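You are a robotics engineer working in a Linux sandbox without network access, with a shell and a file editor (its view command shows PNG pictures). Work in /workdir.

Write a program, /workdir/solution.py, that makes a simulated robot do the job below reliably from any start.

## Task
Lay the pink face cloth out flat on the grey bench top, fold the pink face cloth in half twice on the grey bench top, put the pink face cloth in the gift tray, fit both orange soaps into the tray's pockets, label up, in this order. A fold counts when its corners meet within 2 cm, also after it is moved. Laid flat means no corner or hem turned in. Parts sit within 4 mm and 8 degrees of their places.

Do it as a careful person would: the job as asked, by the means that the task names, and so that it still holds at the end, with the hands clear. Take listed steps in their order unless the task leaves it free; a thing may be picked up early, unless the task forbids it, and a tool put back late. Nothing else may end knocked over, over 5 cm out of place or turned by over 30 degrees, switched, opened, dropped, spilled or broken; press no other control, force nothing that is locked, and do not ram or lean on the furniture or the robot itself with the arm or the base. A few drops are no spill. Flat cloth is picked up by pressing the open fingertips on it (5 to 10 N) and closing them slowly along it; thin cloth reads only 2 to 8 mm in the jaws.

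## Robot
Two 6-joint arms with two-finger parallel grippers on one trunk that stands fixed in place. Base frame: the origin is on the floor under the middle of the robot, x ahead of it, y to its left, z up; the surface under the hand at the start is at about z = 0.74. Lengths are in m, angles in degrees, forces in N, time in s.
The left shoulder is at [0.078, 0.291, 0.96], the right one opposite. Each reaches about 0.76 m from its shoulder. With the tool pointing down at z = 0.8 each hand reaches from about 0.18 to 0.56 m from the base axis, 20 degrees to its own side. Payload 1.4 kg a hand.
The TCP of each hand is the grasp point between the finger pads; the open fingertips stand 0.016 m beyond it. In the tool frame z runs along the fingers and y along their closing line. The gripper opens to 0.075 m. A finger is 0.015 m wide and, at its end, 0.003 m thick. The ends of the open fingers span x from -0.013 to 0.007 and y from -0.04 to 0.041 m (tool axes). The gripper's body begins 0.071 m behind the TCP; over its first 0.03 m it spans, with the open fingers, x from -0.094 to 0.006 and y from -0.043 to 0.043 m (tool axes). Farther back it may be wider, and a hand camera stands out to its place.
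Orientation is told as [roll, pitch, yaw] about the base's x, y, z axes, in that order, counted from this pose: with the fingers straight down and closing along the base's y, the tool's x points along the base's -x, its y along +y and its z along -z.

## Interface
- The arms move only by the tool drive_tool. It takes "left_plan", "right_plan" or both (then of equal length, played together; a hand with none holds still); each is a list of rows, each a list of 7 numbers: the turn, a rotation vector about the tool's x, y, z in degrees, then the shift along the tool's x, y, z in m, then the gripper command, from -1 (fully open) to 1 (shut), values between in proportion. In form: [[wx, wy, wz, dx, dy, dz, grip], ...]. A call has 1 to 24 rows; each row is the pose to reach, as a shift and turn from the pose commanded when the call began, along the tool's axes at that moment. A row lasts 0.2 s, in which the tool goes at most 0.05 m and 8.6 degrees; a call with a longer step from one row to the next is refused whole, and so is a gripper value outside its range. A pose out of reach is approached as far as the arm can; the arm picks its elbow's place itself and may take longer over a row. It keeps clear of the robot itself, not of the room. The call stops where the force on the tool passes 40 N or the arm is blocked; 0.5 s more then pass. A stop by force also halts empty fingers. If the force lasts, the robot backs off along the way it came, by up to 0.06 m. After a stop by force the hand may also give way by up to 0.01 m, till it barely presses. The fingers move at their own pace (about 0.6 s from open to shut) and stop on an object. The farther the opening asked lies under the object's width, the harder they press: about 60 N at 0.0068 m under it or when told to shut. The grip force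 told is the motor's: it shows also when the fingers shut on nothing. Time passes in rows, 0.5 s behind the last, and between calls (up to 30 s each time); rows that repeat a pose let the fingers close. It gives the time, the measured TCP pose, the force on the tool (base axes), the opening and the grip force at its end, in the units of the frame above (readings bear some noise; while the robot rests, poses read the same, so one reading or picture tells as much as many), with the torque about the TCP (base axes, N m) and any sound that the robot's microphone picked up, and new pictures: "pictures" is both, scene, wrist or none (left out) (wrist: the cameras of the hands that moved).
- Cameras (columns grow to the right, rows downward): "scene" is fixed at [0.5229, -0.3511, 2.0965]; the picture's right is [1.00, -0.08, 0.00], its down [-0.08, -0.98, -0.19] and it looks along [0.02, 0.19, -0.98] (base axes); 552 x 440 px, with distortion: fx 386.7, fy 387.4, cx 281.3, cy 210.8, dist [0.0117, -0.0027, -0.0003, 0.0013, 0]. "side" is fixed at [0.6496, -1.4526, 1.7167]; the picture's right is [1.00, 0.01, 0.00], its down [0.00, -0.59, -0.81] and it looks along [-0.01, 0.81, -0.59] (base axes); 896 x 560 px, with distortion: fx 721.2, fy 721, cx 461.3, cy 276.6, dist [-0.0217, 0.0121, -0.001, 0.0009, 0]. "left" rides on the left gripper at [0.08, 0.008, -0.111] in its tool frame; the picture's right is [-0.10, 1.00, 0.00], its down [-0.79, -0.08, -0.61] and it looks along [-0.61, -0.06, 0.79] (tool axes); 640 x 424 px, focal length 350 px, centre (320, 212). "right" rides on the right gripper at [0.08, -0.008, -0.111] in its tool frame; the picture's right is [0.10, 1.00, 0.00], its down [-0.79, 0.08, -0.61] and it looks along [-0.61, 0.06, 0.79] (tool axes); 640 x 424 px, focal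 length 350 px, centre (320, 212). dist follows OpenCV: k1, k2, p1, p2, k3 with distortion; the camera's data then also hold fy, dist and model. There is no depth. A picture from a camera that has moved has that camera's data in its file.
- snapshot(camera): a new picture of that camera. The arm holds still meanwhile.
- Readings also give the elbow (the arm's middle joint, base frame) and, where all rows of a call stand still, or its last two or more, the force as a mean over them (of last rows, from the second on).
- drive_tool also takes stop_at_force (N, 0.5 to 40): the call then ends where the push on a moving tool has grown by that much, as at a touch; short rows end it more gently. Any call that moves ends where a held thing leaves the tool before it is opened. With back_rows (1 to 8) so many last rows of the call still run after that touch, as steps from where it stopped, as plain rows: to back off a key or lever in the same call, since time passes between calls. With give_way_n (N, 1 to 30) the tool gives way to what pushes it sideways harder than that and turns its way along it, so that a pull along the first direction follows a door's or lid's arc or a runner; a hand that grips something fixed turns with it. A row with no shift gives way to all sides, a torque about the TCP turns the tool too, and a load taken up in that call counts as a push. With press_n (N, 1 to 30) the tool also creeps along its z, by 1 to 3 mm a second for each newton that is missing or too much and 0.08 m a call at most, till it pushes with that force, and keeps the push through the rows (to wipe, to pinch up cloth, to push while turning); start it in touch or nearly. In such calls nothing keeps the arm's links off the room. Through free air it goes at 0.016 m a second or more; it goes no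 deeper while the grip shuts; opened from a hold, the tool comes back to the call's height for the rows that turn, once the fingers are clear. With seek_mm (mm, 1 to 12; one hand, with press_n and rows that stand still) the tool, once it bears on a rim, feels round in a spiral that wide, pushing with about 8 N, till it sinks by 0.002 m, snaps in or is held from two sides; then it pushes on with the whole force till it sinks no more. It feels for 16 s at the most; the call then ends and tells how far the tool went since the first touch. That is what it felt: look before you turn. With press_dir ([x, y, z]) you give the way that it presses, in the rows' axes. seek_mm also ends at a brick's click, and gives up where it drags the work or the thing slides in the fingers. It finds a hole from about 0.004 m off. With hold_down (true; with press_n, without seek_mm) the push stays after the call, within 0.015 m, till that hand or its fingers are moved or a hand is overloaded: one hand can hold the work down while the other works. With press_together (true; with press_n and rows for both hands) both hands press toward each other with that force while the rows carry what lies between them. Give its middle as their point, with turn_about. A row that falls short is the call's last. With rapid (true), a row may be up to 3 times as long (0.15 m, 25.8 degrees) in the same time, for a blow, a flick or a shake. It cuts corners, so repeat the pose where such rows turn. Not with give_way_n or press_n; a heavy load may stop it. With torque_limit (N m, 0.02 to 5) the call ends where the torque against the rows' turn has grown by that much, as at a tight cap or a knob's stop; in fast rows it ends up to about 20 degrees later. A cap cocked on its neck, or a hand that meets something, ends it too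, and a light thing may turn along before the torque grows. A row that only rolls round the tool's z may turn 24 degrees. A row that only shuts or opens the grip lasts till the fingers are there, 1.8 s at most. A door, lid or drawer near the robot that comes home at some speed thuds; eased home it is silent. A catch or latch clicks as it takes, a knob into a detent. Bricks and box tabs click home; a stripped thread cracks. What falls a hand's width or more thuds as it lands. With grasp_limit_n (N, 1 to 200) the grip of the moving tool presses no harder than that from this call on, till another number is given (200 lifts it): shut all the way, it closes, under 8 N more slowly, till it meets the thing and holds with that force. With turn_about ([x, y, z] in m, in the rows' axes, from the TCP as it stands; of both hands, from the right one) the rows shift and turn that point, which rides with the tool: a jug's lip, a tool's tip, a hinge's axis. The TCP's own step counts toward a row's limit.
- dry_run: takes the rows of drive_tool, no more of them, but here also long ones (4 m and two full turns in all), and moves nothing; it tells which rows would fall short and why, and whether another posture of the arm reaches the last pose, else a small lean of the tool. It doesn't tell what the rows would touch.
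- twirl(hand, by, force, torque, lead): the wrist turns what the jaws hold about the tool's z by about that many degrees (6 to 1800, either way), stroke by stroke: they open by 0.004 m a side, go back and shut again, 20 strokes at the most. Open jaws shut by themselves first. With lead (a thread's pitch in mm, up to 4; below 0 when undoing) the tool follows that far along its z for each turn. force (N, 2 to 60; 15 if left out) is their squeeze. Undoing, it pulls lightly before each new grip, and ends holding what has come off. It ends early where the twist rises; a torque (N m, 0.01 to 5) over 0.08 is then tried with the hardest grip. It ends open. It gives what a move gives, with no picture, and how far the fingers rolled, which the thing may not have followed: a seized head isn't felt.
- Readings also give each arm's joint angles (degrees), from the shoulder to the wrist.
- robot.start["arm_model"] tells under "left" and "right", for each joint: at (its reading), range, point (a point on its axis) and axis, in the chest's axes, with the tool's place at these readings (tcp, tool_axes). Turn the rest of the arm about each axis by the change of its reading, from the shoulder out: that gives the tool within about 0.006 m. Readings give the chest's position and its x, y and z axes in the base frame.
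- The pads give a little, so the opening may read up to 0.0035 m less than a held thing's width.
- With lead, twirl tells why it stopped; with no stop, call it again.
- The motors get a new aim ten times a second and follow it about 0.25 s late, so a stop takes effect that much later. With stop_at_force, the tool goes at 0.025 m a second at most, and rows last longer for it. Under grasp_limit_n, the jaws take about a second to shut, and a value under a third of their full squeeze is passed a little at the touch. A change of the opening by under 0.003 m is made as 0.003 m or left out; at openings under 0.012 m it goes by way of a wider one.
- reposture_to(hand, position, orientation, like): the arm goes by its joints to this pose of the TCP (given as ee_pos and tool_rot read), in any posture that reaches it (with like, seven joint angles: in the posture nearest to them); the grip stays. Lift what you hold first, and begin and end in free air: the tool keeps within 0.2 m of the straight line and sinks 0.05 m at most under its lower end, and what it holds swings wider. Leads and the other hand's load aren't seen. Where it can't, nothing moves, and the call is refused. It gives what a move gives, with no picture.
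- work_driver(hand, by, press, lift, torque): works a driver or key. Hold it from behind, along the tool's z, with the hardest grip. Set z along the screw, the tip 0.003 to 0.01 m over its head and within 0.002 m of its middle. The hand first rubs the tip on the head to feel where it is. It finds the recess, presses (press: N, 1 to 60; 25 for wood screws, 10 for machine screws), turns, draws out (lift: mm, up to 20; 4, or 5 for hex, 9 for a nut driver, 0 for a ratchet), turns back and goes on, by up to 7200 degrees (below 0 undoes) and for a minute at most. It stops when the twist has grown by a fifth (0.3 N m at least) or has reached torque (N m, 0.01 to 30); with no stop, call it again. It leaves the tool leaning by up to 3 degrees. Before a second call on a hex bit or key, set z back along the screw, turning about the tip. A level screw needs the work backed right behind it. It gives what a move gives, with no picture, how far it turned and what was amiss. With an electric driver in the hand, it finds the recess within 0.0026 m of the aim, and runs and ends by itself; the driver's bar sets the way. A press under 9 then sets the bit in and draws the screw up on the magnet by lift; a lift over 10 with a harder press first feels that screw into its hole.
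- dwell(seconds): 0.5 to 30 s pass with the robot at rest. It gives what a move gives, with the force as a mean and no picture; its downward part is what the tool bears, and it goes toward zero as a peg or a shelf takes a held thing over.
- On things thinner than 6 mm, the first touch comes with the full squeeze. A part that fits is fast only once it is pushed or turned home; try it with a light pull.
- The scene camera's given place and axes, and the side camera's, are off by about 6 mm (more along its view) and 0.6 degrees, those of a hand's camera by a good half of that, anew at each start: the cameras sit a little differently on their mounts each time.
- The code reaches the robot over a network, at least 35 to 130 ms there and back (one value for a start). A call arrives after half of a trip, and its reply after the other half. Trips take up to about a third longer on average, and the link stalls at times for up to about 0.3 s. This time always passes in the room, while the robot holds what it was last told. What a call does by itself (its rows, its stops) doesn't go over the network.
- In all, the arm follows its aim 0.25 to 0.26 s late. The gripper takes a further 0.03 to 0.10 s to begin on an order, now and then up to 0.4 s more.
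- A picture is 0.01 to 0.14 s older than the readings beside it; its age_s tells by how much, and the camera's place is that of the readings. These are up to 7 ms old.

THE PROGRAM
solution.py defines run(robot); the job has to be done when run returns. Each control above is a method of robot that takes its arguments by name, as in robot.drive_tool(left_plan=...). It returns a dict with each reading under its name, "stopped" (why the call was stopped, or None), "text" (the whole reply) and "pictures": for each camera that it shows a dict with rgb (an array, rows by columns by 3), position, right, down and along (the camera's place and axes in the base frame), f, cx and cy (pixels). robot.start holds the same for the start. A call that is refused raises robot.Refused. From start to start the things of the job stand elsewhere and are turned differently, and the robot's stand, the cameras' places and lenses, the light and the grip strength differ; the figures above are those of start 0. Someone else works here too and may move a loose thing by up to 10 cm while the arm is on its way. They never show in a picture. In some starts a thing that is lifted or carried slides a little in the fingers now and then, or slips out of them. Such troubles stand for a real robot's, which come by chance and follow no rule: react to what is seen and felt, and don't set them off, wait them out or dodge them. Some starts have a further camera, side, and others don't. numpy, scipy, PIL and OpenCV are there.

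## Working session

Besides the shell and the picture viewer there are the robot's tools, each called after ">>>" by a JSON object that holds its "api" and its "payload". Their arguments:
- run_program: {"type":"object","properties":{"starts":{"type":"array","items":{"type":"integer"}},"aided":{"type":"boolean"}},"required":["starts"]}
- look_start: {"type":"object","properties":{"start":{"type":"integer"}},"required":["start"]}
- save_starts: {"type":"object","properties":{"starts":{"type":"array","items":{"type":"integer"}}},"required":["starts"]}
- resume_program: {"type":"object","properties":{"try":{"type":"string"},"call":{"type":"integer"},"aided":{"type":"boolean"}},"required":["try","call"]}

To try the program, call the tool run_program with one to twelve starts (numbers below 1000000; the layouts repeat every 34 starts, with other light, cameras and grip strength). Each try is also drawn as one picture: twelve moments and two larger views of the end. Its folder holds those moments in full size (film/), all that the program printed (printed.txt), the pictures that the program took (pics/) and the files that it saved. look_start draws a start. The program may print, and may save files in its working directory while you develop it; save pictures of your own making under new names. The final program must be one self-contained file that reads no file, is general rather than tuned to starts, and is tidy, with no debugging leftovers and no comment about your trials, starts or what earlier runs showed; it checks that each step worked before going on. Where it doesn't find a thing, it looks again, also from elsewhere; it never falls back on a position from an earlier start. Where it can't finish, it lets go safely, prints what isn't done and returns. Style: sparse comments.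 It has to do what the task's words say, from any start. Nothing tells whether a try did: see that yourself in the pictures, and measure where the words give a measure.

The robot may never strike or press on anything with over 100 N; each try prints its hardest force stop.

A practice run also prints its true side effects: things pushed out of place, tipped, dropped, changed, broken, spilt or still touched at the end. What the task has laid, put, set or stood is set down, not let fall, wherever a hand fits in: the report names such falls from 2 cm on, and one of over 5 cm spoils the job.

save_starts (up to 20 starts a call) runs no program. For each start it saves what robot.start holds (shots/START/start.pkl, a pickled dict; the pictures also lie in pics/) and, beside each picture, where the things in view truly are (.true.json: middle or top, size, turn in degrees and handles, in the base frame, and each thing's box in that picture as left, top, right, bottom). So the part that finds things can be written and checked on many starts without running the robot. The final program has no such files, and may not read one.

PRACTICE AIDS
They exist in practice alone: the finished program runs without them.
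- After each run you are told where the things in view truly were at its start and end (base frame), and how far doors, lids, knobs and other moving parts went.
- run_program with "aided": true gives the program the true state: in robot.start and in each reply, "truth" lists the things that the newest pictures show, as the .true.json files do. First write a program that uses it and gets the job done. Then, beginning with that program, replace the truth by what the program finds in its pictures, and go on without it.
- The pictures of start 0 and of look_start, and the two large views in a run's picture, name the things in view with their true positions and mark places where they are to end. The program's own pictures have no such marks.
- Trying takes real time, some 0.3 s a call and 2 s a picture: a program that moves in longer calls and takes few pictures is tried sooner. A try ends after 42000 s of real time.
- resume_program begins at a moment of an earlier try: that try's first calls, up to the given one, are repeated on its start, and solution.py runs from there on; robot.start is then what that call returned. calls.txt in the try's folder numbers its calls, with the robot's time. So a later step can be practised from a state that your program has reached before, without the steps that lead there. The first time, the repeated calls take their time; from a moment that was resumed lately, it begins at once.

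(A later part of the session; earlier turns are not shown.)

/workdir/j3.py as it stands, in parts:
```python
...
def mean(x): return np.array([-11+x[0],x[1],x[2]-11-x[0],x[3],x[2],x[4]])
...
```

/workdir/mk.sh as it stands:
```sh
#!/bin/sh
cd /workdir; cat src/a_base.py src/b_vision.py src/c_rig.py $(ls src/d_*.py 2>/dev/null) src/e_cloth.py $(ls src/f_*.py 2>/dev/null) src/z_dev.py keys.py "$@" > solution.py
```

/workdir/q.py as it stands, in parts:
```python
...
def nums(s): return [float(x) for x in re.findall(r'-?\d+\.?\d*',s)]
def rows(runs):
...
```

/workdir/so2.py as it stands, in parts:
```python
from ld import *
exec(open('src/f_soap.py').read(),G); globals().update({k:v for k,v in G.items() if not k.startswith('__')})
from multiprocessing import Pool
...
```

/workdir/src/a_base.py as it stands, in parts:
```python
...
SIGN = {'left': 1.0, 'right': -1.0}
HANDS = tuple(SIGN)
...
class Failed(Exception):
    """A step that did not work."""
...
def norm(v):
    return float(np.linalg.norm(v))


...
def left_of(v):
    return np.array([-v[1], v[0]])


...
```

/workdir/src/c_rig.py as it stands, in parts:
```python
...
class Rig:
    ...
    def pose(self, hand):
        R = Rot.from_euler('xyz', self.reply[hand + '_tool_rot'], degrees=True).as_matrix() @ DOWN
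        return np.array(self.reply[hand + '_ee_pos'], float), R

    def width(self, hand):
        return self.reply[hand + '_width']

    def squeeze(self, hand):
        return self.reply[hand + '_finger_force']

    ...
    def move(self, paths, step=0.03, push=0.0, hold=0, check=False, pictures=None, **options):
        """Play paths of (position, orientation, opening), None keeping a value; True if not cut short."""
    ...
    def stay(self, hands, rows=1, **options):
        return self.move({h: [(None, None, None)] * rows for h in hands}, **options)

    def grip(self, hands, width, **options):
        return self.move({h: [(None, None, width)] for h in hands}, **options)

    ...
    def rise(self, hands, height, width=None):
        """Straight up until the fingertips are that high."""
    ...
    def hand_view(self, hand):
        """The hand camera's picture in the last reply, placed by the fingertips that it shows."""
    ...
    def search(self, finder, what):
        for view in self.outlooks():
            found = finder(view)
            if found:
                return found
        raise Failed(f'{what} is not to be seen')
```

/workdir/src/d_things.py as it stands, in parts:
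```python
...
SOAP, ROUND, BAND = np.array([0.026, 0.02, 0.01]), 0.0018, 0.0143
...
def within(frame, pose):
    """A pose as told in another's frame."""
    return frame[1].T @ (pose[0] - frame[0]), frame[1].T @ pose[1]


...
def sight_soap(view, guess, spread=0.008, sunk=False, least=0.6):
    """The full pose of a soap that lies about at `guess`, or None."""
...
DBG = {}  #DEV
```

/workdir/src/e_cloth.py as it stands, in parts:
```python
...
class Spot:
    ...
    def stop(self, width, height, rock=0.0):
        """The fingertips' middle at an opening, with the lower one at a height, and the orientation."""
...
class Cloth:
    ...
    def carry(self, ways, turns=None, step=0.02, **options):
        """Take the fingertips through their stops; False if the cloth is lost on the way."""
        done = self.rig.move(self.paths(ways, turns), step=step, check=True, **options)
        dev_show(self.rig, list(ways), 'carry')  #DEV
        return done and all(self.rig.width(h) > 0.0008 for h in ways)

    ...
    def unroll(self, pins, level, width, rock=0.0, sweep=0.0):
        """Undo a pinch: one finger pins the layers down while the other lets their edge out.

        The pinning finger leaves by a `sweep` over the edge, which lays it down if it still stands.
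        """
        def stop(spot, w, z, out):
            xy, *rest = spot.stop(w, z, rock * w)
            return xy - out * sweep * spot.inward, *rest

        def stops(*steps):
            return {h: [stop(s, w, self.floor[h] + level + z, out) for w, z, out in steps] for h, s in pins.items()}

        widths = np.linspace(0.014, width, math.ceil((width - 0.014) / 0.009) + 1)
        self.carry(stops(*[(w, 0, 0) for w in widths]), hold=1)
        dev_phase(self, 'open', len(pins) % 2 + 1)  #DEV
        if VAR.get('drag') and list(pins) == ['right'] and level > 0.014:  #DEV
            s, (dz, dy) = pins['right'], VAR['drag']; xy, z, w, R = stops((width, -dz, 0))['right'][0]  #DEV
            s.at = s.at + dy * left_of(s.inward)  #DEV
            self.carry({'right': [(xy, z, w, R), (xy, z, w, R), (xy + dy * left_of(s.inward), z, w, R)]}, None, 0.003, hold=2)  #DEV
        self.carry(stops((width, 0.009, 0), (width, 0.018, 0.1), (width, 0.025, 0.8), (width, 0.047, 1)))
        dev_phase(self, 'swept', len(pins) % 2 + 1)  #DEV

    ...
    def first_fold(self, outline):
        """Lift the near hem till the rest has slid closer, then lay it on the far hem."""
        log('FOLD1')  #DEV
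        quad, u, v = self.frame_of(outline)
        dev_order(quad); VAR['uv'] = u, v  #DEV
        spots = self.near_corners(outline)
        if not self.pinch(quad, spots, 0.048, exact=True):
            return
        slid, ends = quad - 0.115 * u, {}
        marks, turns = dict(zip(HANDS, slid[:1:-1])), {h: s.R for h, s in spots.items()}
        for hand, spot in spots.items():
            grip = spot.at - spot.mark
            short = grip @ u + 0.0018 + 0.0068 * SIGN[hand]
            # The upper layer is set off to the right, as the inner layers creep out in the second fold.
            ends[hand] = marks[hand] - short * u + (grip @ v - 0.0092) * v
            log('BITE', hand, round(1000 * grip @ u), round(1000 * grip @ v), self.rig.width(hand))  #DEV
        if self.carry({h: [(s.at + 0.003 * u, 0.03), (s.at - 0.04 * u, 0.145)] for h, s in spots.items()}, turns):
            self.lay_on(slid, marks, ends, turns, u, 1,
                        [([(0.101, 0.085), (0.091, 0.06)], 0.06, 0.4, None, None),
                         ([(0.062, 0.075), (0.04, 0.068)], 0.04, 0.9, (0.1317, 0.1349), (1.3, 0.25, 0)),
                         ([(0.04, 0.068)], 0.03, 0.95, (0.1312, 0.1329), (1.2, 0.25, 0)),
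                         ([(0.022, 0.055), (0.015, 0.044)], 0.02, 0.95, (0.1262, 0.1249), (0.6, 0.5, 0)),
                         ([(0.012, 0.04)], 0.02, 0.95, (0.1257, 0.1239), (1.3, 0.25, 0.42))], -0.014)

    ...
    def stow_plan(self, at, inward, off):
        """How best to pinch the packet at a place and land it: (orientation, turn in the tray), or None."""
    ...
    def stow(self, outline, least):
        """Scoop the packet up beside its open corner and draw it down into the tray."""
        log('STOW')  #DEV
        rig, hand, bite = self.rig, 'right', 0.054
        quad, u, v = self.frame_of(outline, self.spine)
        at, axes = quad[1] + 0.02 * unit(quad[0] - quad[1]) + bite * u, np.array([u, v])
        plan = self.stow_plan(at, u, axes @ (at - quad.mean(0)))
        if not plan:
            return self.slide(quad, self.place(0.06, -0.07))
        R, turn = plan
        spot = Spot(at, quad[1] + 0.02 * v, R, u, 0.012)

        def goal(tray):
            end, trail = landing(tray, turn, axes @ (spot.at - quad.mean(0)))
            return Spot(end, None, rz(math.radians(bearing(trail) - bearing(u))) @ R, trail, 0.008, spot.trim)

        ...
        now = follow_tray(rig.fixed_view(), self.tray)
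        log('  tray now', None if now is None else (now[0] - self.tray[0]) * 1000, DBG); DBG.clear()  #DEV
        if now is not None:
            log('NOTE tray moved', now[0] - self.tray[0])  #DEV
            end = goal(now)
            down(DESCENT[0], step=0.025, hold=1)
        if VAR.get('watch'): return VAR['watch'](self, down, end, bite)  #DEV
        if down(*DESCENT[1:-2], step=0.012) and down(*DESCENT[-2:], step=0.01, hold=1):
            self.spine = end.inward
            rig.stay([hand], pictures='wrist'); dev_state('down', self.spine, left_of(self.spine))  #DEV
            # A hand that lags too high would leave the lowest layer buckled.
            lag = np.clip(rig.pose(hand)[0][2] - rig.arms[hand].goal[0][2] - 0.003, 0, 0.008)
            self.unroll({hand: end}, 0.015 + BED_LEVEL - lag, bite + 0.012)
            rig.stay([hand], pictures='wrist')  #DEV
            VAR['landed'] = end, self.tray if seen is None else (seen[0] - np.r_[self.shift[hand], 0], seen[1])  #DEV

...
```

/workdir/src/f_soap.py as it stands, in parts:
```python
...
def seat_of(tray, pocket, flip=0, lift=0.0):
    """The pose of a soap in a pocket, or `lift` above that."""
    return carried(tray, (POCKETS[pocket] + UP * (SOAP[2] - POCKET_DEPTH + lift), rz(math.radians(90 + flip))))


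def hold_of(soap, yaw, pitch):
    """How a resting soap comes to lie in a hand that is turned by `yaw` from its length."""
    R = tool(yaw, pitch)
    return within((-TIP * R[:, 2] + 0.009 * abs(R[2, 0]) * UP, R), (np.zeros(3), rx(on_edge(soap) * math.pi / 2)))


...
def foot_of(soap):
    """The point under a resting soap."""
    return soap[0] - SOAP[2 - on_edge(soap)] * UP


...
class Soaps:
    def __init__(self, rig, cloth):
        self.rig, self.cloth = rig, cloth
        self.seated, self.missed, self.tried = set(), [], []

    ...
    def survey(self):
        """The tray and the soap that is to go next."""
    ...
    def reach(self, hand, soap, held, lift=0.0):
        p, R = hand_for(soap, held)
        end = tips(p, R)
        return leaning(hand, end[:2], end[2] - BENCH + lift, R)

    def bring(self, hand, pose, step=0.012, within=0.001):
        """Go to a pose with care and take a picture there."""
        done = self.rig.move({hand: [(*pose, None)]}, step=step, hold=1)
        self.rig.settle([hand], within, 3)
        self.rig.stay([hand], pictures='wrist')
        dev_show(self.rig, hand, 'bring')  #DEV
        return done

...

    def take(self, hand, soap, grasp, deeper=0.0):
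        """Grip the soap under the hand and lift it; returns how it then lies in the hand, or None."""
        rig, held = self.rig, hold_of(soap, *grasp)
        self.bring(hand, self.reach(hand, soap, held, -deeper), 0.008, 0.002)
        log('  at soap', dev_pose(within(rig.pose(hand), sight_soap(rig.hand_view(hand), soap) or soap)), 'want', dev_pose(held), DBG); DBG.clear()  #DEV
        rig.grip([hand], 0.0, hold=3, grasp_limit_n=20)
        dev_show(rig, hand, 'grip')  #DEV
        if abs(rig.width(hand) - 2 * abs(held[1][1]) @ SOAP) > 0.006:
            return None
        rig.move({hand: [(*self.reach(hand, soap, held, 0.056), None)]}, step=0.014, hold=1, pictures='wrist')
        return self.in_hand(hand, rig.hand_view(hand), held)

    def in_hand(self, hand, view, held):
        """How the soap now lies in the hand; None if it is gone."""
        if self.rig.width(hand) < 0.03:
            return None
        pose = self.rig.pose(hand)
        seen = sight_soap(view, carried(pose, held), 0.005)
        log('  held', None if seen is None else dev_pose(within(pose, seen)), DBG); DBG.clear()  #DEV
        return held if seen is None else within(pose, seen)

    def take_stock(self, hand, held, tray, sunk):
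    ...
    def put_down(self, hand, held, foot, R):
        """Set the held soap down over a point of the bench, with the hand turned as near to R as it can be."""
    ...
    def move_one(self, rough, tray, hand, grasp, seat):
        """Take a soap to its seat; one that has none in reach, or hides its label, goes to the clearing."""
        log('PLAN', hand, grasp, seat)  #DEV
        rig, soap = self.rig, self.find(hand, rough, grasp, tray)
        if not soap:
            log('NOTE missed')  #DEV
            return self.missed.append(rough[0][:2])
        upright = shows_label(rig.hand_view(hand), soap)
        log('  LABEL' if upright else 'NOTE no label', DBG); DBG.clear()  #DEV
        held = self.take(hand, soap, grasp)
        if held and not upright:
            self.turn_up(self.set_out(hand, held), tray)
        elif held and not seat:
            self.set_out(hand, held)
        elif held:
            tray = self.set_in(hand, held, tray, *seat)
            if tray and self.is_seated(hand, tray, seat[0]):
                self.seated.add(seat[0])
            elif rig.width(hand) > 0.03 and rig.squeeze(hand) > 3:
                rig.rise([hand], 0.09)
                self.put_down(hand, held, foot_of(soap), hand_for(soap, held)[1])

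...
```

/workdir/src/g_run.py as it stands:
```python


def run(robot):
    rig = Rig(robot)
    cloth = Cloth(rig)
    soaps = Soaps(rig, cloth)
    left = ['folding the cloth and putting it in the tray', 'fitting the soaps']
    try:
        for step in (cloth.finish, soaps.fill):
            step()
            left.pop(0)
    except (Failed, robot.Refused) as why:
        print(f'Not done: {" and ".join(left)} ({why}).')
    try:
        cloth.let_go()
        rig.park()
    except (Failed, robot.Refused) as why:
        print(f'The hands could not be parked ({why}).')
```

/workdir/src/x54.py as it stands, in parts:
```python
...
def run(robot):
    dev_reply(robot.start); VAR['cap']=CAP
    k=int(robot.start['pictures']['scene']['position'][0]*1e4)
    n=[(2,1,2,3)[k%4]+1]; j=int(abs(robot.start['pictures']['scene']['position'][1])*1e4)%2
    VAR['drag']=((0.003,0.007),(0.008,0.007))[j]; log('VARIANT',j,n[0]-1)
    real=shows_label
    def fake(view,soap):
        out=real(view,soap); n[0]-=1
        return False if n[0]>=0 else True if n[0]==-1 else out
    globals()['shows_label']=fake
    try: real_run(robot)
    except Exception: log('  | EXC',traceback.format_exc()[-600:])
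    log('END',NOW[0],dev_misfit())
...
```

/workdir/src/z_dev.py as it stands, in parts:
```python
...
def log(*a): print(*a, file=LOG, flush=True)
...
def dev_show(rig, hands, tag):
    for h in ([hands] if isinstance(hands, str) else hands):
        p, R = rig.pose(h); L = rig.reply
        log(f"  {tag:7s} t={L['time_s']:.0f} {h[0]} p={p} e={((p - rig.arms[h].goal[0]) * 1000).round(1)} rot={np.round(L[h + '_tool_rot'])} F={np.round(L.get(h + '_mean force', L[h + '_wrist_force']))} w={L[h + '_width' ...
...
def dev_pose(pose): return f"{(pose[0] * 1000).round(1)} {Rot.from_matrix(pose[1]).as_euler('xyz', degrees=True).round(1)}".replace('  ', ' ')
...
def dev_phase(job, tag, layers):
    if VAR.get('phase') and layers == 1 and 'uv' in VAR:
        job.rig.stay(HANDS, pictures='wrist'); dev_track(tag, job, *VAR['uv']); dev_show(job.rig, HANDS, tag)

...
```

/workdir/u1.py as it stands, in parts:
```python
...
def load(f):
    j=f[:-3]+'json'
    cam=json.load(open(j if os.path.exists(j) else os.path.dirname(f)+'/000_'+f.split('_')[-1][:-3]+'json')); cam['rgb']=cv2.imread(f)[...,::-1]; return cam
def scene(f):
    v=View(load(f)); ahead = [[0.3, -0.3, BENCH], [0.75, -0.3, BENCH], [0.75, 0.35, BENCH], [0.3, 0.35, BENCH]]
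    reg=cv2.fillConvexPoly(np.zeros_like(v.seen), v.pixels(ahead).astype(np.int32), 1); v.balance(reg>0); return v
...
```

```bash
cd /workdir; cat > ed.py <<'E'
def sub(path, pairs):
    t=open(path).read()
    for a,b in pairs:
        assert t.count(a)==1,(path,a,t.count(a))
        t=t.replace(a,b)
    open(path,'w').write(t)
def between(path,a,b,new):
    t=open(path).read(); i=t.index(a); j=t.index(b,i) if b else len(t)
    open(path,'w').write(t[:i]+new+t[j:])
E
python3 - <<'E'
from ed import *
between('src/e_cloth.py',"        if VAR.get('drag')","        self.carry(stops((width, 0.009, 0)","")
sub('src/e_cloth.py',[
("0.0018 + 0.0068 * SIGN[hand]","0.0022 + 0.0058 * SIGN[hand]"),
("(grip @ v - 0.0092)","(grip @ v - 0.0099)"),
("(0.1317, 0.1349)","(0.1314, 0.1356)"),("(0.1312, 0.1329)","(0.1309, 0.1336)"),
("(0.1262, 0.1249)","(0.1259, 0.1256)"),("(0.1257, 0.1239)","(0.1254, 0.1246)"),
])
between('src/f_soap.py',"    def take(self","    def in_hand(self",'''    def take(self, hand, soap, grasp, deeper=0.0):
        """Grip the soap under the hand and lift it; returns how it then lies in the hand, or None."""
        rig, held = self.rig, hold_of(soap, *grasp)
        for _ in range(2):
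            self.bring(hand, self.reach(hand, soap, held, -deeper), 0.008, 0.002)
            seen = sight_soap(rig.hand_view(hand), soap, least=0.85)
            log('  at soap', dev_pose(within(rig.pose(hand), seen or soap)), 'want', dev_pose(held), DBG); DBG.clear()  #DEV
            if not seen or norm(seen[0] - soap[0]) < 0.006:
                break
            soap = seen
        wide, self.taken = rig.arms[hand].width, (held, foot_of(soap), rig.arms[hand].goal[1])
        rig.grip([hand], 0.0, hold=3, grasp_limit_n=20)
        dev_show(rig, hand, 'grip')  #DEV
        if abs(rig.width(hand) - 2 * abs(held[1][1]) @ SOAP) > 0.006:
            rig.grip([hand], wide, hold=2)
            return None
        if not rig.move({hand: [(*self.reach(hand, soap, held, 0.056), None)]}, step=0.014, hold=1, pictures='wrist'):
            return None
        return self.in_hand(hand, rig.hand_view(hand), held)

''')
between('src/f_soap.py',"            elif rig.width(hand) > 0.03 and rig.squeeze(hand) > 3:",None,'''
    def attempt(self, soap, tray, hand, grasp, seat):
        """Try to move a soap; whatever is still held after that is set down where it was taken."""
        rig, before = self.rig, len(self.seated)
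        try:
            self.move_one(soap, tray, hand, grasp, seat)
        except (Failed, rig.robot.Refused) as why:
            print(f'A step was cut short: {why}')
            log('NOTE cut short', why)  #DEV
        self.tried = [] if len(self.seated) > before else self.tried + [(hand, *grasp)]
        rig.stay(HANDS, 2)
        for side in HANDS:
            if rig.width(side) > 0.03 and rig.squeeze(side) > 3:
                rig.rise([side], 0.09)
                self.put_down(side, *self.taken)

    def fill(self):
        for _ in range(14):
            tray, soap = self.survey()
            seats = {seat: seat_of(tray, *seat) for seat in itertools.product({0, 1} - self.seated, (0, 180))}
            plan = self.plan(soap, seats) or self.plan(soap, {None: soap})
            if plan:
                self.attempt(soap, tray, *plan)
            else:
                self.missed.append(soap[0][:2])
            if len(self.seated) == 2:
                return
        raise Failed(f'{2 - len(self.seated)} of the soaps not seated')
''')
sub('src/f_soap.py',[("self.seated, self.missed, self.tried = set(), [], []","self.seated, self.missed, self.tried, self.taken = set(), [], [], None")])
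E
sed -n '/def move_one/,$p' src/f_soap.py; cat strip.py; cat gap.py
```

```text
    def move_one(self, rough, tray, hand, grasp, seat):
        """Take a soap to its seat; one that has none in reach, or hides its label, goes to the clearing."""
        log('PLAN', hand, grasp, seat)  #DEV
        rig, soap = self.rig, self.find(hand, rough, grasp, tray)
        if not soap:
            log('NOTE missed')  #DEV
            return self.missed.append(rough[0][:2])
        upright = shows_label(rig.hand_view(hand), soap)
        log('  LABEL' if upright else 'NOTE no label', DBG); DBG.clear()  #DEV
        held = self.take(hand, soap, grasp)
        if held and not upright:
            self.turn_up(self.set_out(hand, held), tray)
        elif held and not seat:
            self.set_out(hand, held)
        elif held:
            tray = self.set_in(hand, held, tray, *seat)
            if tray and self.is_seated(hand, tray, seat[0]):
                self.seated.add(seat[0])

    def attempt(self, soap, tray, hand, grasp, seat):
        """Try to move a soap; whatever is still held after that is set down where it was taken."""
        rig, before = self.rig, len(self.seated)
        try:
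            self.move_one(soap, tray, hand, grasp, seat)
        except (Failed, rig.robot.Refused) as why:
            print(f'A step was cut short: {why}')
            log('NOTE cut short', why)  #DEV
        self.tried = [] if len(self.seated) > before else self.tried + [(hand, *grasp)]
        rig.stay(HANDS, 2)
        for side in HANDS:
            if rig.width(side) > 0.03 and rig.squeeze(side) > 3:
                rig.rise([side], 0.09)
                self.put_down(side, *self.taken)

    def fill(self):
        for _ in range(14):
            tray, soap = self.survey()
            seats = {seat: seat_of(tray, *seat) for seat in itertools.product({0, 1} - self.seated, (0, 180))}
            plan = self.plan(soap, seats) or self.plan(soap, {None: soap})
            if plan:
                self.attempt(soap, tray, *plan)
            else:
                self.missed.append(soap[0][:2])
            if len(self.seated) == 2:
                return
        raise Failed(f'{2 - len(self.seated)} of the soaps not seated')
import re
s=''.join(open(f'src/{n}.py').read() for n in ('a_base','b_vision','c_rig','d_things','e_cloth','f_soap','g_run'))
s='\n'.join(l for l in s.split('\n') if '#DEV' not in l)
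s=re.sub(r'\n+(# -{20})',r'\n\n\n\1',s); s=re.sub(r'\n{4,}','\n\n\n',s).rstrip()+'\n'
assert not re.search(r'\b(VAR|DBG|log\(|dev_|NOW|TRUTH)',s.replace('np.log(','')),re.findall(r'.*\b(?:VAR|DBG|log\(|dev_|NOW|TRUTH).*',s)
open('solution.py','w').write(s); compile(s,'solution.py','exec'); print(len(s.split('\n')),'lines')
import sys,re,json,itertools,numpy as np
rows={228:[[0.609,-0.172,0.752],[0.602,-0.176,0.748],[0.596,-0.153,0.75],[0.614,-0.163,0.773]],
229:[[0.559,-0.312,0.773],[0.565,-0.327,0.757],[0.565,-0.327,0.749],[0.561,-0.318,0.748]],
231:[[0.524,-0.332,0.768],[0.52,-0.346,0.757],[0.515,-0.346,0.748],[0.514,-0.335,0.748]],
232:[[0.529,-0.346,0.767],[0.518,-0.347,0.756],[0.521,-0.347,0.748],[0.541,-0.353,0.748]],
233:[[0.495,-0.539,0.767],[0.487,-0.556,0.766],[0.493,-0.556,0.754],[0.492,-0.559,0.748]],
234:[[0.422,-0.492,0.77],[0.403,-0.488,0.752],[0.417,-0.487,0.75],[0.428,-0.488,0.748]],
235:[[0.522,-0.189,0.77],[0.516,-0.205,0.759],[0.511,-0.205,0.754],[0.513,-0.194,0.748]],
236:[[0.559,-0.349,0.768],[0.557,-0.357,0.763],[0.552,-0.355,0.748],[0.559,-0.345,0.748]],
237:[[0.49,-0.341,0.764],[0.48,-0.348,0.762],[0.491,-0.345,0.748],[0.489,-0.34,0.775]],
238:[[0.574,-0.295,0.772],[0.572,-0.298,0.765],[0.556,-0.308,0.749],[0.57,-0.304,0.748]],
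239:[[0.475,-0.348,0.755],[0.486,-0.34,0.759],[0.475,-0.331,0.772],[0.468,-0.342,0.748]]}
for k,c in rows.items():
    c=np.array(c)*1000
    print(k,'xy',round(max(np.linalg.norm(a[:2]-b[:2]) for a,b in itertools.combinations(c,2)),1),'3d',round(max(np.linalg.norm(a-b) for a,b in itertools.combinations(c,2)),1))
```

```bash
cd /workdir; cat > r7.py <<'E'
import numpy as np,sys,re
from q import rows,nums
np.set_printoptions(suppress=True,precision=2,linewidth=170)
def comp(F): 
    Ba,Bx,Ca,Cx,Da,Dx=F.T
    return np.c_[Ba,Ca-Da,(Ca+Da-Ba)/2,Bx,Dx-Cx,(Cx+Dx-Bx)/2]
S=[c for c in rows(sys.argv[1:]) if 'stow' in c and c['stowm']<30 and c['fold2m']<30 and 'g' in c]
X=[]
for c in S:
    r,s=c['name'].split('_'); t=open(f'runs/{r}_start{s}/log.txt').read().split('STOW')[-1]
    pl=eval(re.search(r'plans (.*)',t)[1]); p=min(pl)
    dn=t.split('ST down')[0].strip().split('\n')[-1]; e=nums(dn.split('e=')[1])[:3]
    op=t.split('ST down')[1].split('\n')[1]; e2=nums(op.split('e=')[1])[:3]
    rot=nums(op.split('rot=')[1])[:3]; a=np.radians(rot[2]); de=np.array(e2[:2])-e[:2]
    # hand yaw = trail-90
    left=-np.array([np.cos(a),np.sin(a)]); trail=np.array([-np.sin(a),np.cos(a)])
    X.append([p[1],c['g'][0],c['g'][1],c['w'],c['ez'],e[2],e2[2],de@trail,de@left,rot[2],*comp(c['fold2'][None])[0]])
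X=np.array(X); names='pitch in side w ez ezdown ezopen dtrail dleft yaw BAal CDal midal BAx DCx midx'.split()
Y=comp(np.array([c['stow']-c['fold2'] for c in S])); print(len(S),'mean',Y.mean(0),'sd',Y.std(0))
for i,n in enumerate(names):
    x=X[:,i]-X[:,i].mean(); b=x@(Y-Y.mean(0))/(x@x); r=b*x.std()/Y.std(0)
    print(n.ljust(7),f'{X[:,i].mean():6.1f} {x.std():5.1f}',' '.join(f"{bb:6.2f}{'*' if abs(rr)*np.sqrt(len(S))>2.3 else ' '}" for bb,rr in zip(b,r)))
E
python3 r7.py 082 084 085 086 087 088
```

```text
69 mean [-0.35 -1.65 -0.07 -0.13 -6.55 -5.27] sd [4.13 2.53 3.07 2.88 2.42 2.42]
pitch     12.7   6.4  -0.19*   0.14*  -0.20*   0.13*   0.01    0.11*
in        -2.3   1.9  -0.08   -0.20    0.10   -0.10   -0.13    0.06 
side       1.1   2.2  -0.29   -0.10    0.26    0.13   -0.03    0.01 
w         10.7   0.8  -0.46   -0.81    1.56*  -0.01   -0.39   -0.62 
ez         5.9   2.9   0.08   -0.15    0.03   -0.14    0.04    0.02 
ezdown     3.0   2.6  -0.48*   0.18   -0.14   -0.01   -0.01   -0.00 
ezopen     0.1   2.9  -0.06    0.17   -0.21   -0.01    0.02    0.12 
dtrail    -4.3   2.9   0.32   -0.05   -0.08    0.07    0.05    0.20 
dleft     -0.1   2.0  -0.31    0.13   -0.05    0.41*   0.07   -0.20 
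yaw      -29.0  29.4   0.03   -0.02    0.01    0.01   -0.00    0.01 
BAal      -8.8   4.3  -0.48*  -0.02    0.10   -0.22*   0.13   -0.16*
CDal     -12.2   3.4   0.26   -0.00   -0.24    0.33*  -0.04    0.22*
midal      2.1   3.2  -0.40*  -0.26*  -0.04   -0.04    0.07   -0.18 
BAx       -1.9   5.1   0.30*  -0.01    0.04    0.06   -0.05    0.06 
DCx        2.1   5.6   0.16   -0.01   -0.03    0.10   -0.15*  -0.00 
midx       2.6   4.4   0.09    0.06    0.18   -0.06   -0.05   -0.14 
```

```bash
cd /workdir; python3 - <<'E'
from ed import *
sub('src/e_cloth.py',[
("""        dev_phase(self, 'open', len(pins) % 2 + 1)  #DEV
""","""        dev_phase(self, 'open', len(pins) % 2 + 1)  #DEV
        if VAR.get('drag') and list(pins) == ['right'] and VAR.pop('landing', 0):  #DEV
            s, (dz, dy) = pins['right'], VAR['drag']; xy, z, w, R = s.stop(width, self.floor['right'] + level - dz + 0.006, -0.006)  #DEV
            s.at = s.at + dy * left_of(s.inward)  #DEV
            self.carry({'right': [(xy, z, w, R), (xy, z, w, R)]}, None, 0.004, hold=1)  #DEV
            self.carry({'right': [(xy + dy * left_of(s.inward), z, w, R)]}, None, 0.003, hold=2)  #DEV
"""),
("""            self.spine = end.inward
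""","""            self.spine = end.inward
            VAR['landing'] = 1  #DEV
"""),
("""        plan = self.stow_plan(at, u,""","""        at = at + VAR.get('inset', 0) * v  #DEV
        plan = self.stow_plan(at, u,"""),
])
sub('src/x54.py',[("%2\n    VAR['drag']=((0.003,0.007),(0.008,0.007))[j]; log","\n    j=VS[min(VS,key=lambda p:abs(p[0]-robot.start['pictures']['scene']['position'][0])+abs(p[1]-robot.start['pictures']['scene']['position'][1]))]\n    VAR.update([{'drag':(0.008,0.018)},{'drag':(0.014,0.012)},{'inset':0.014}][j]); log")])
import json,glob
VS={}
for i,s in enumerate([1192, 1194, 1196, 1198, 1200, 1201, 1203, 1204, 1206, 1210, 1213, 1217]):
    f=sorted(glob.glob(f'runs/088_start{s}/pics/*scene.json'))[0]; j=json.load(open(f)); p=j.get('position') or j['camera']['position']; VS[tuple(p[:2])]=i%3
open('src/x54.py','a').write(f'VS={VS}\n')
E
cat src/x54.py; ./mk.sh src/g_run.py src/x54.py; W=0.0104 SEQ="[0,1,2,3,4,4,6]" python3 fake.py 4; grep EXC -A12 log.txt; tail -8 log.txt; head -1 log.txt
```

```text
real_run=run
def run(robot):
    dev_reply(robot.start); VAR['cap']=CAP
    k=int(robot.start['pictures']['scene']['position'][0]*1e4)
    n=[(2,1,2,3)[k%4]+1]; j=int(abs(robot.start['pictures']['scene']['position'][1])*1e4)
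    j=VS[min(VS,key=lambda p:abs(p[0]-robot.start['pictures']['scene']['position'][0])+abs(p[1]-robot.start['pictures']['scene']['position'][1]))]
    VAR.update([{'drag':(0.008,0.018)},{'drag':(0.014,0.012)},{'inset':0.014}][j]); log('VARIANT',j,n[0]-1)
    real=shows_label
    def fake(view,soap):
        out=real(view,soap); n[0]-=1
        return False if n[0]>=0 else True if n[0]==-1 else out
    globals()['shows_label']=fake
    try: real_run(robot)
    except Exception: log('  | EXC',traceback.format_exc()[-600:])
    log('END',NOW[0],dev_misfit())
CAP=900
VS={(0.8152, -0.4775): 0, (0.3815, -0.4835): 1, (0.6809, 0.1574): 2, (0.6951, -0.4579): 0, (0.3371, 0.3337): 1, (0.3612, -0.1926): 2, (0.8462, -0.2861): 0, (0.5341, -0.106): 1, (0.7328, 0.2131): 2, (0.544, -0.4367): 0, (0.293, -0.1393): 1, (0.1166, 0.1005): 2}
Not done: fitting the soaps (a soap is not to be seen).
4 316.00000000000006
  carry   t=271 r p=[ 0.507 -0.248  0.738] e=[ 0.1 -0.   0.5] rot=[  3. -16.  10.] F=[ 0. -1. -1.] w=0.066 ff=0
  carry   t=272 r p=[ 0.506 -0.247  0.735] e=[0.1 0.2 0.6] rot=[ -2. -16.  12.] F=[ 0. -1. -1.] w=0.066 ff=0
  carry   t=275 r p=[ 0.489 -0.25   0.735] e=[0.1 0.  0.5] rot=[ -2. -16.  12.] F=[ 0. -1. -1.] w=0.066 ff=0
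  carry   t=276 r p=[ 0.489 -0.252  0.786] e=[ 0.7 -0.1  1.2] rot=[  3. -16.  10.] F=[ 0. -1. -1.] w=0.066 ff=0
LOOK t=281/5 area=0.27 angles=[99, 92, 83, 100] open=0.48 top=0.793 oc=[[0.624, 0.242, 0.742], [0.502, 0.247, 0.746], [0.527, 0.112, 0.743], [0.686, 0.118, 0.743]]
ST stow B[25, 157] C[162, 156] D[134, 37] max=225 z [3, 3, 6, 2] A [-17, -696] top 53 t=281
BED along -69.0 73.0 across -69.0 73.0 area 0.274 overhang -0.024 tray [ 0.445 -0.244]
END 316.00000000000006  tray [0.444, -0.238] -79.0
VARIANT 0 3
```

>>> {"api": "run_program", "payload": {"starts": [1192,1194,1196,1198,1200,1201,1203,1204,1206,1210,1213,1217], "aided": true}}

```text
start 1192: the program ran to its end; ended at 477 s after 313 calls; force stops 0; side effects: none; picture: runs/089_start1192/film.png
truly, at the start (base frame, m): pink face cloth middle [0.692, 0.328, 0.758], its own corners [[0.685, 0.354, 0.743], [0.561, 0.329, 0.745], [0.607, 0.318, 0.764], [0.762, 0.249, 0.743]], 36% lying open; grey bench top top [0.595, -0.13, 0.74], turned -90.0 degrees; gift tray top [0.57, -0.204, 0.745], turned 169.0 degrees; wooden gift tray middle [0.54, -0.198, 0.756], turned 169.0 degrees; lemongrass guest soap middle [0.282, -0.236, 0.754], turned -97.0 degrees; lemongrass guest soap middle [0.273, -0.313, 0.754], turned -97.0 degrees; white soap tray middle [0.277, -0.274, 0.744], turned -97.0 degrees
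truly, at the end (base frame, m): pink face cloth middle [0.588, -0.21, 0.758], its own corners [[0.623, -0.28, 0.77], [0.63, -0.292, 0.756], [0.632, -0.29, 0.748], [0.637, -0.277, 0.748]], 27% lying open; grey bench top top [0.595, -0.13, 0.74], turned -90.0 degrees; gift tray top [0.57, -0.204, 0.745], turned 169.0 degrees; wooden gift tray middle [0.54, -0.198, 0.756], turned 169.0 degrees; lemongrass guest soap middle [0.451, -0.135, 0.771], turned 79.0 degrees; lemongrass guest soap middle [0.433, -0.224, 0.771], turned -101.0 degrees; white soap tray middle [0.277, -0.274, 0.744], turned -97.0 degrees
A step was cut short: the left hand cannot reach [0.28, 0.03]

start 1194: the program ran to its end; ended at 630 s after 408 calls; force stops 0; side effects: none; picture: runs/089_start1194/film.png
truly, at the start (base frame, m): pink face cloth middle [0.625, 0.208, 0.755], its own corners [[0.624, 0.241, 0.742], [0.502, 0.246, 0.746], [0.527, 0.112, 0.743], [0.686, 0.118, 0.743]], 48% lying open; grey bench top top [0.545, -0.18, 0.74], turned -90.0 degrees; gift tray top [0.438, -0.208, 0.745], turned -79.0 degrees; wooden gift tray middle [0.444, -0.238, 0.756], turned -79.0 degrees; lemongrass guest soap middle [0.237, -0.267, 0.754], turned -87.0 degrees; lemongrass guest soap middle [0.24, -0.345, 0.754], turned -87.0 degrees; white soap tray middle [0.239, -0.306, 0.744], turned -87.0 degrees
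truly, at the end (base frame, m): pink face cloth middle [0.445, -0.205, 0.76], its own corners [[0.525, -0.233, 0.765], [0.524, -0.251, 0.757], [0.531, -0.244, 0.749], [0.517, -0.245, 0.748]], 26% lying open; grey bench top top [0.545, -0.18, 0.74], turned -90.0 degrees; gift tray top [0.438, -0.208, 0.745], turned -79.0 degrees; wooden gift tray middle [0.444, -0.239, 0.756], turned -79.0 degrees; lemongrass guest soap middle [0.509, -0.328, 0.771], turned 11.0 degrees; lemongrass guest soap middle [0.418, -0.345, 0.771], turned -168.0 degrees; white soap tray middle [0.239, -0.306, 0.744], turned -87.0 degrees

start 1196: the program ran to its end; ended at 549 s after 385 calls; force stops 0; side effects: none; picture: runs/089_start1196/film.png
truly, at the start (base frame, m): pink face cloth middle [0.563, 0.284, 0.758], its own corners [[0.553, 0.309, 0.742], [0.437, 0.252, 0.745], [0.486, 0.219, 0.762], [0.647, 0.232, 0.743]], 38% lying open; grey bench top top [0.545, -0.18, 0.74], turned -90.0 degrees; gift tray top [0.489, -0.25, 0.745], turned -167.0 degrees; wooden gift tray middle [0.459, -0.257, 0.756], turned -167.0 degrees; lemongrass guest soap middle [0.235, -0.226, 0.754], turned -102.0 degrees; lemongrass guest soap middle [0.219, -0.302, 0.754], turned -102.0 degrees; white soap tray middle [0.227, -0.264, 0.744], turned -102.0 degrees
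truly, at the end (base frame, m): pink face cloth middle [0.49, -0.249, 0.759], its own corners [[0.57, -0.281, 0.768], [0.562, -0.301, 0.757], [0.566, -0.3, 0.75], [0.568, -0.289, 0.748]], 26% lying open; grey bench top top [0.545, -0.18, 0.74], turned -90.0 degrees; gift tray top [0.489, -0.25, 0.745], turned -167.0 degrees; wooden gift tray middle [0.459, -0.257, 0.756], turned -167.0 degrees; lemongrass guest soap middle [0.373, -0.325, 0.771], turned 103.0 degrees; lemongrass guest soap middle [0.352, -0.236, 0.771], turned -77.0 degrees; white soap tray middle [0.227, -0.264, 0.744], turned -102.0 degrees

start 1198: the program ran to its end; ended at 528 s after 357 calls; force stops 0; side effects: none; picture: runs/089_start1198/film.png
truly, at the start (base frame, m): pink face cloth middle [0.598, 0.228, 0.756], its own corners [[0.598, 0.267, 0.743], [0.469, 0.212, 0.75], [0.531, 0.127, 0.745], [0.693, 0.175, 0.744]], 43% lying open; grey bench top top [0.545, -0.18, 0.74], turned -90.0 degrees; gift tray top [0.481, -0.342, 0.745], turned 159.0 degrees; wooden gift tray middle [0.452, -0.33, 0.756], turned 159.0 degrees; lemongrass guest soap middle [0.235, -0.284, 0.754], turned -98.0 degrees; lemongrass guest soap middle [0.224, -0.362, 0.754], turned -98.0 degrees; white soap tray middle [0.23, -0.323, 0.744], turned -98.0 degrees
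truly, at the end (base frame, m): pink face cloth middle [0.487, -0.358, 0.76], its own corners [[0.536, -0.428, 0.765], [0.524, -0.442, 0.759], [0.52, -0.444, 0.749], [0.52, -0.434, 0.748]], 26% lying open; grey bench top top [0.545, -0.18, 0.74], turned -90.0 degrees; gift tray top [0.481, -0.342, 0.745], turned 159.0 degrees; wooden gift tray middle [0.452, -0.331, 0.756], turned 159.0 degrees; lemongrass guest soap middle [0.343, -0.337, 0.771], turned -111.0 degrees; lemongrass guest soap middle [0.376, -0.252, 0.771], turned -111.0 degrees; white soap tray middle [0.23, -0.323, 0.744], turned -98.0 degrees

start 1200: the program ran to its end; ended at 487 s after 354 calls; force stops 1, the hardest at 40 N; side effects: none; picture: runs/089_start1200/film.png
truly, at the start (base frame, m): pink face cloth middle [0.613, 0.448, 0.758], its own corners [[0.604, 0.472, 0.743], [0.485, 0.457, 0.745], [0.521, 0.416, 0.761], [0.678, 0.367, 0.743]], 39% lying open; grey bench top top [0.595, -0.03, 0.74], turned -90.0 degrees; gift tray top [0.557, -0.184, 0.745], turned -140.0 degrees; wooden gift tray middle [0.534, -0.204, 0.756], turned -140.0 degrees; lemongrass guest soap middle [0.284, -0.129, 0.754], turned -98.0 degrees; lemongrass guest soap middle [0.274, -0.206, 0.754], turned -98.0 degrees; white soap tray middle [0.279, -0.167, 0.744], turned -98.0 degrees
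truly, at the end (base frame, m): pink face cloth middle [0.571, -0.192, 0.76], its own corners [[0.574, -0.276, 0.767], [0.561, -0.284, 0.757], [0.568, -0.287, 0.749], [0.567, -0.274, 0.748]], 27% lying open; grey bench top top [0.595, -0.03, 0.74], turned -90.0 degrees; gift tray top [0.557, -0.184, 0.745], turned -140.0 degrees; wooden gift tray middle [0.533, -0.203, 0.756], turned -140.0 degrees; lemongrass guest soap middle [0.487, -0.303, 0.771], turned 130.0 degrees; lemongrass guest soap middle [0.428, -0.232, 0.771], turned -50.0 degrees; white soap tray middle [0.279, -0.167, 0.744], turned -98.0 degrees

start 1201: the program ran to its end; ended at 526 s after 351 calls; force stops 0; side effects: none; picture: runs/089_start1201/film.png
truly, at the start (base frame, m): pink face cloth middle [0.587, 0.236, 0.757], its own corners [[0.582, 0.262, 0.743], [0.458, 0.246, 0.749], [0.508, 0.158, 0.747], [0.655, 0.157, 0.743]], 40% lying open; grey bench top top [0.595, -0.18, 0.74], turned -90.0 degrees; gift tray top [0.488, -0.293, 0.745], turned -78.0 degrees; wooden gift tray middle [0.495, -0.323, 0.756], turned -78.0 degrees; lemongrass guest soap middle [0.3, -0.281, 0.754], turned -99.0 degrees; lemongrass guest soap middle [0.289, -0.358, 0.754], turned -99.0 degrees; white soap tray middle [0.295, -0.319, 0.744], turned -99.0 degrees
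truly, at the end (base frame, m): pink face cloth middle [0.492, -0.303, 0.761], its own corners [[0.459, -0.382, 0.764], [0.442, -0.38, 0.757], [0.447, -0.38, 0.75], [0.459, -0.378, 0.748]], 25% lying open; grey bench top top [0.595, -0.18, 0.74], turned -90.0 degrees; gift tray top [0.488, -0.293, 0.745], turned -78.0 degrees; wooden gift tray middle [0.495, -0.324, 0.756], turned -78.0 degrees; lemongrass guest soap middle [0.47, -0.431, 0.771], turned -169.0 degrees; lemongrass guest soap middle [0.56, -0.413, 0.771], turned 12.0 degrees; white soap tray middle [0.295, -0.32, 0.744], turned -99.0 degrees

start 1203: the program ran to its end; ended at 562 s after 365 calls; force stops 0; side effects: none; picture: runs/089_start1203/film.png
truly, at the start (base frame, m): pink face cloth middle [0.622, 0.338, 0.757], its own corners [[0.614, 0.366, 0.743], [0.495, 0.32, 0.747], [0.549, 0.249, 0.746], [0.71, 0.28, 0.743]], 41% lying open; grey bench top top [0.645, -0.13, 0.74], turned -90.0 degrees; gift tray top [0.522, -0.146, 0.745], turned -79.0 degrees; wooden gift tray middle [0.527, -0.176, 0.756], turned -79.0 degrees; lemongrass guest soap middle [0.336, -0.181, 0.754], turned -106.0 degrees; lemongrass guest soap middle [0.314, -0.256, 0.754], turned -106.0 degrees; white soap tray middle [0.325, -0.219, 0.744], turned -106.0 degrees
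truly, at the end (base frame, m): pink face cloth middle [0.535, -0.146, 0.758], its own corners [[0.6, -0.186, 0.767], [0.606, -0.203, 0.759], [0.616, -0.197, 0.751], [0.61, -0.191, 0.748]], 27% lying open; grey bench top top [0.645, -0.13, 0.74], turned -90.0 degrees; gift tray top [0.522, -0.146, 0.745], turned -79.0 degrees; wooden gift tray middle [0.527, -0.176, 0.756], turned -79.0 degrees; lemongrass guest soap middle [0.592, -0.266, 0.771], turned -170.0 degrees; lemongrass guest soap middle [0.501, -0.283, 0.771], turned 11.0 degrees; white soap tray middle [0.325, -0.219, 0.744], turned -106.0 degrees

start 1204: the program ran to its end; ended at 527 s after 368 calls; force stops 0; side effects: none; picture: runs/089_start1204/film.png
truly, at the start (base frame, m): pink face cloth middle [0.639, 0.215, 0.755], its own corners [[0.641, 0.245, 0.742], [0.519, 0.257, 0.746], [0.534, 0.127, 0.743], [0.698, 0.119, 0.743]], 48% lying open; grey bench top top [0.645, -0.23, 0.74], turned -90.0 degrees; gift tray top [0.6, -0.412, 0.745], turned 135.0 degrees; wooden gift tray middle [0.578, -0.39, 0.756], turned 135.0 degrees; lemongrass guest soap middle [0.33, -0.295, 0.754], turned -91.0 degrees; lemongrass guest soap middle [0.328, -0.373, 0.754], turned -91.0 degrees; white soap tray middle [0.329, -0.334, 0.744], turned -91.0 degrees
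truly, at the end (base frame, m): pink face cloth middle [0.607, -0.421, 0.759], its own corners [[0.607, -0.501, 0.767], [0.595, -0.511, 0.76], [0.598, -0.515, 0.749], [0.603, -0.506, 0.748]], 27% lying open; grey bench top top [0.645, -0.23, 0.74], turned -90.0 degrees; gift tray top [0.6, -0.412, 0.745], turned 135.0 degrees; wooden gift tray middle [0.578, -0.39, 0.756], turned 135.0 degrees; lemongrass guest soap middle [0.474, -0.354, 0.771], turned -135.0 degrees; lemongrass guest soap middle [0.539, -0.287, 0.771], turned -134.0 degrees; white soap tray middle [0.329, -0.334, 0.744], turned -91.0 degrees

start 1206: the program ran to its end; ended at 540 s after 358 calls; force stops 0; side effects: none; picture: runs/089_start1206/film.png
truly, at the start (base frame, m): pink face cloth middle [0.574, 0.228, 0.759], its own corners [[0.565, 0.249, 0.743], [0.452, 0.186, 0.745], [0.502, 0.161, 0.762], [0.665, 0.179, 0.744]], 36% lying open; grey bench top top [0.595, -0.23, 0.74], turned -90.0 degrees; gift tray top [0.531, -0.44, 0.745], turned -158.0 degrees; wooden gift tray middle [0.502, -0.452, 0.756], turned -158.0 degrees; lemongrass guest soap middle [0.29, -0.331, 0.754], turned -90.0 degrees; lemongrass guest soap middle [0.29, -0.409, 0.754], turned -90.0 degrees; white soap tray middle [0.29, -0.37, 0.744], turned -90.0 degrees
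truly, at the end (base frame, m): pink face cloth middle [0.533, -0.458, 0.76], its own corners [[0.515, -0.539, 0.765], [0.498, -0.538, 0.755], [0.504, -0.543, 0.749], [0.513, -0.539, 0.748]], 25% lying open; grey bench top top [0.595, -0.23, 0.74], turned -90.0 degrees; gift tray top [0.53, -0.44, 0.745], turned -158.0 degrees; wooden gift tray middle [0.502, -0.452, 0.756], turned -158.0 degrees; lemongrass guest soap middle [0.392, -0.446, 0.771], turned -69.0 degrees; lemongrass guest soap middle [0.425, -0.532, 0.771], turned 111.0 degrees; white soap tray middle [0.29, -0.37, 0.744], turned -90.0 degrees

start 1210: the program ran to its end; ended at 512 s after 369 calls; force stops 0; side effects: none; picture: runs/089_start1210/film.png
truly, at the start (base frame, m): pink face cloth middle [0.581, 0.247, 0.755], its own corners [[0.58, 0.279, 0.742], [0.459, 0.284, 0.748], [0.482, 0.154, 0.743], [0.641, 0.157, 0.743]], 47% lying open; grey bench top top [0.595, -0.18, 0.74], turned -90.0 degrees; gift tray top [0.473, -0.265, 0.745], turned -90.0 degrees; wooden gift tray middle [0.473, -0.296, 0.756], turned -90.0 degrees; lemongrass guest soap middle [0.282, -0.262, 0.754], turned -102.0 degrees; lemongrass guest soap middle [0.266, -0.338, 0.754], turned -102.0 degrees; white soap tray middle [0.274, -0.3, 0.744], turned -102.0 degrees
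truly, at the end (base frame, m): pink face cloth middle [0.476, -0.268, 0.76], its own corners [[0.545, -0.315, 0.77], [0.537, -0.332, 0.759], [0.537, -0.333, 0.749], [0.537, -0.323, 0.748]], 26% lying open; grey bench top top [0.595, -0.18, 0.74], turned -90.0 degrees; gift tray top [0.473, -0.265, 0.745], turned -90.0 degrees; wooden gift tray middle [0.473, -0.296, 0.756], turned -90.0 degrees; lemongrass guest soap middle [0.428, -0.397, 0.771], turned -180.0 degrees; lemongrass guest soap middle [0.52, -0.396, 0.771], turned -180.0 degrees; white soap tray middle [0.274, -0.3, 0.744], turned -102.0 degrees

start 1213: the program ran to its end; ended at 559 s after 367 calls; force stops 0; side effects: none; picture: runs/089_start1213/film.png
truly, at the start (base frame, m): pink face cloth middle [0.656, 0.208, 0.756], its own corners [[0.648, 0.233, 0.743], [0.528, 0.194, 0.746], [0.586, 0.108, 0.744], [0.743, 0.146, 0.743]], 42% lying open; grey bench top top [0.595, -0.23, 0.74], turned -90.0 degrees; gift tray top [0.546, -0.365, 0.745], turned -137.0 degrees; wooden gift tray middle [0.523, -0.386, 0.756], turned -137.0 degrees; lemongrass guest soap middle [0.285, -0.326, 0.754], turned -90.0 degrees; lemongrass guest soap middle [0.285, -0.404, 0.754], turned -90.0 degrees; white soap tray middle [0.285, -0.365, 0.744], turned -90.0 degrees
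truly, at the end (base frame, m): pink face cloth middle [0.561, -0.371, 0.761], its own corners [[0.553, -0.455, 0.767], [0.556, -0.463, 0.758], [0.541, -0.458, 0.748], [0.555, -0.452, 0.748]], 27% lying open; grey bench top top [0.595, -0.23, 0.74], turned -90.0 degrees; gift tray top [0.546, -0.366, 0.745], turned -137.0 degrees; wooden gift tray middle [0.523, -0.387, 0.756], turned -137.0 degrees; lemongrass guest soap middle [0.481, -0.489, 0.771], turned 133.0 degrees; lemongrass guest soap middle [0.419, -0.422, 0.771], turned -47.0 degrees; white soap tray middle [0.285, -0.365, 0.744], turned -90.0 degrees

start 1217: the program ran to its end; ended at 531 s after 368 calls; force stops 0; side effects: none; picture: runs/089_start1217/film.png
truly, at the start (base frame, m): pink face cloth middle [0.587, 0.232, 0.757], its own corners [[0.579, 0.258, 0.743], [0.461, 0.209, 0.75], [0.521, 0.136, 0.751], [0.679, 0.175, 0.743]], 41% lying open; grey bench top top [0.545, -0.18, 0.74], turned -90.0 degrees; gift tray top [0.47, -0.244, 0.745], turned -113.0 degrees; wooden gift tray middle [0.458, -0.272, 0.756], turned -113.0 degrees; lemongrass guest soap middle [0.231, -0.26, 0.754], turned -83.0 degrees; lemongrass guest soap middle [0.241, -0.337, 0.754], turned -83.0 degrees; white soap tray middle [0.236, -0.299, 0.744], turned -83.0 degrees
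truly, at the end (base frame, m): pink face cloth middle [0.478, -0.258, 0.758], its own corners [[0.524, -0.328, 0.765], [0.516, -0.342, 0.757], [0.516, -0.343, 0.75], [0.518, -0.332, 0.748]], 26% lying open; grey bench top top [0.545, -0.18, 0.74], turned -90.0 degrees; gift tray top [0.47, -0.244, 0.745], turned -113.0 degrees; wooden gift tray middle [0.458, -0.272, 0.756], turned -113.0 degrees; lemongrass guest soap middle [0.46, -0.383, 0.771], turned 157.0 degrees; lemongrass guest soap middle [0.377, -0.347, 0.771], turned 157.0 degrees; white soap tray middle [0.236, -0.299, 0.744], turned -83.0 degrees
```

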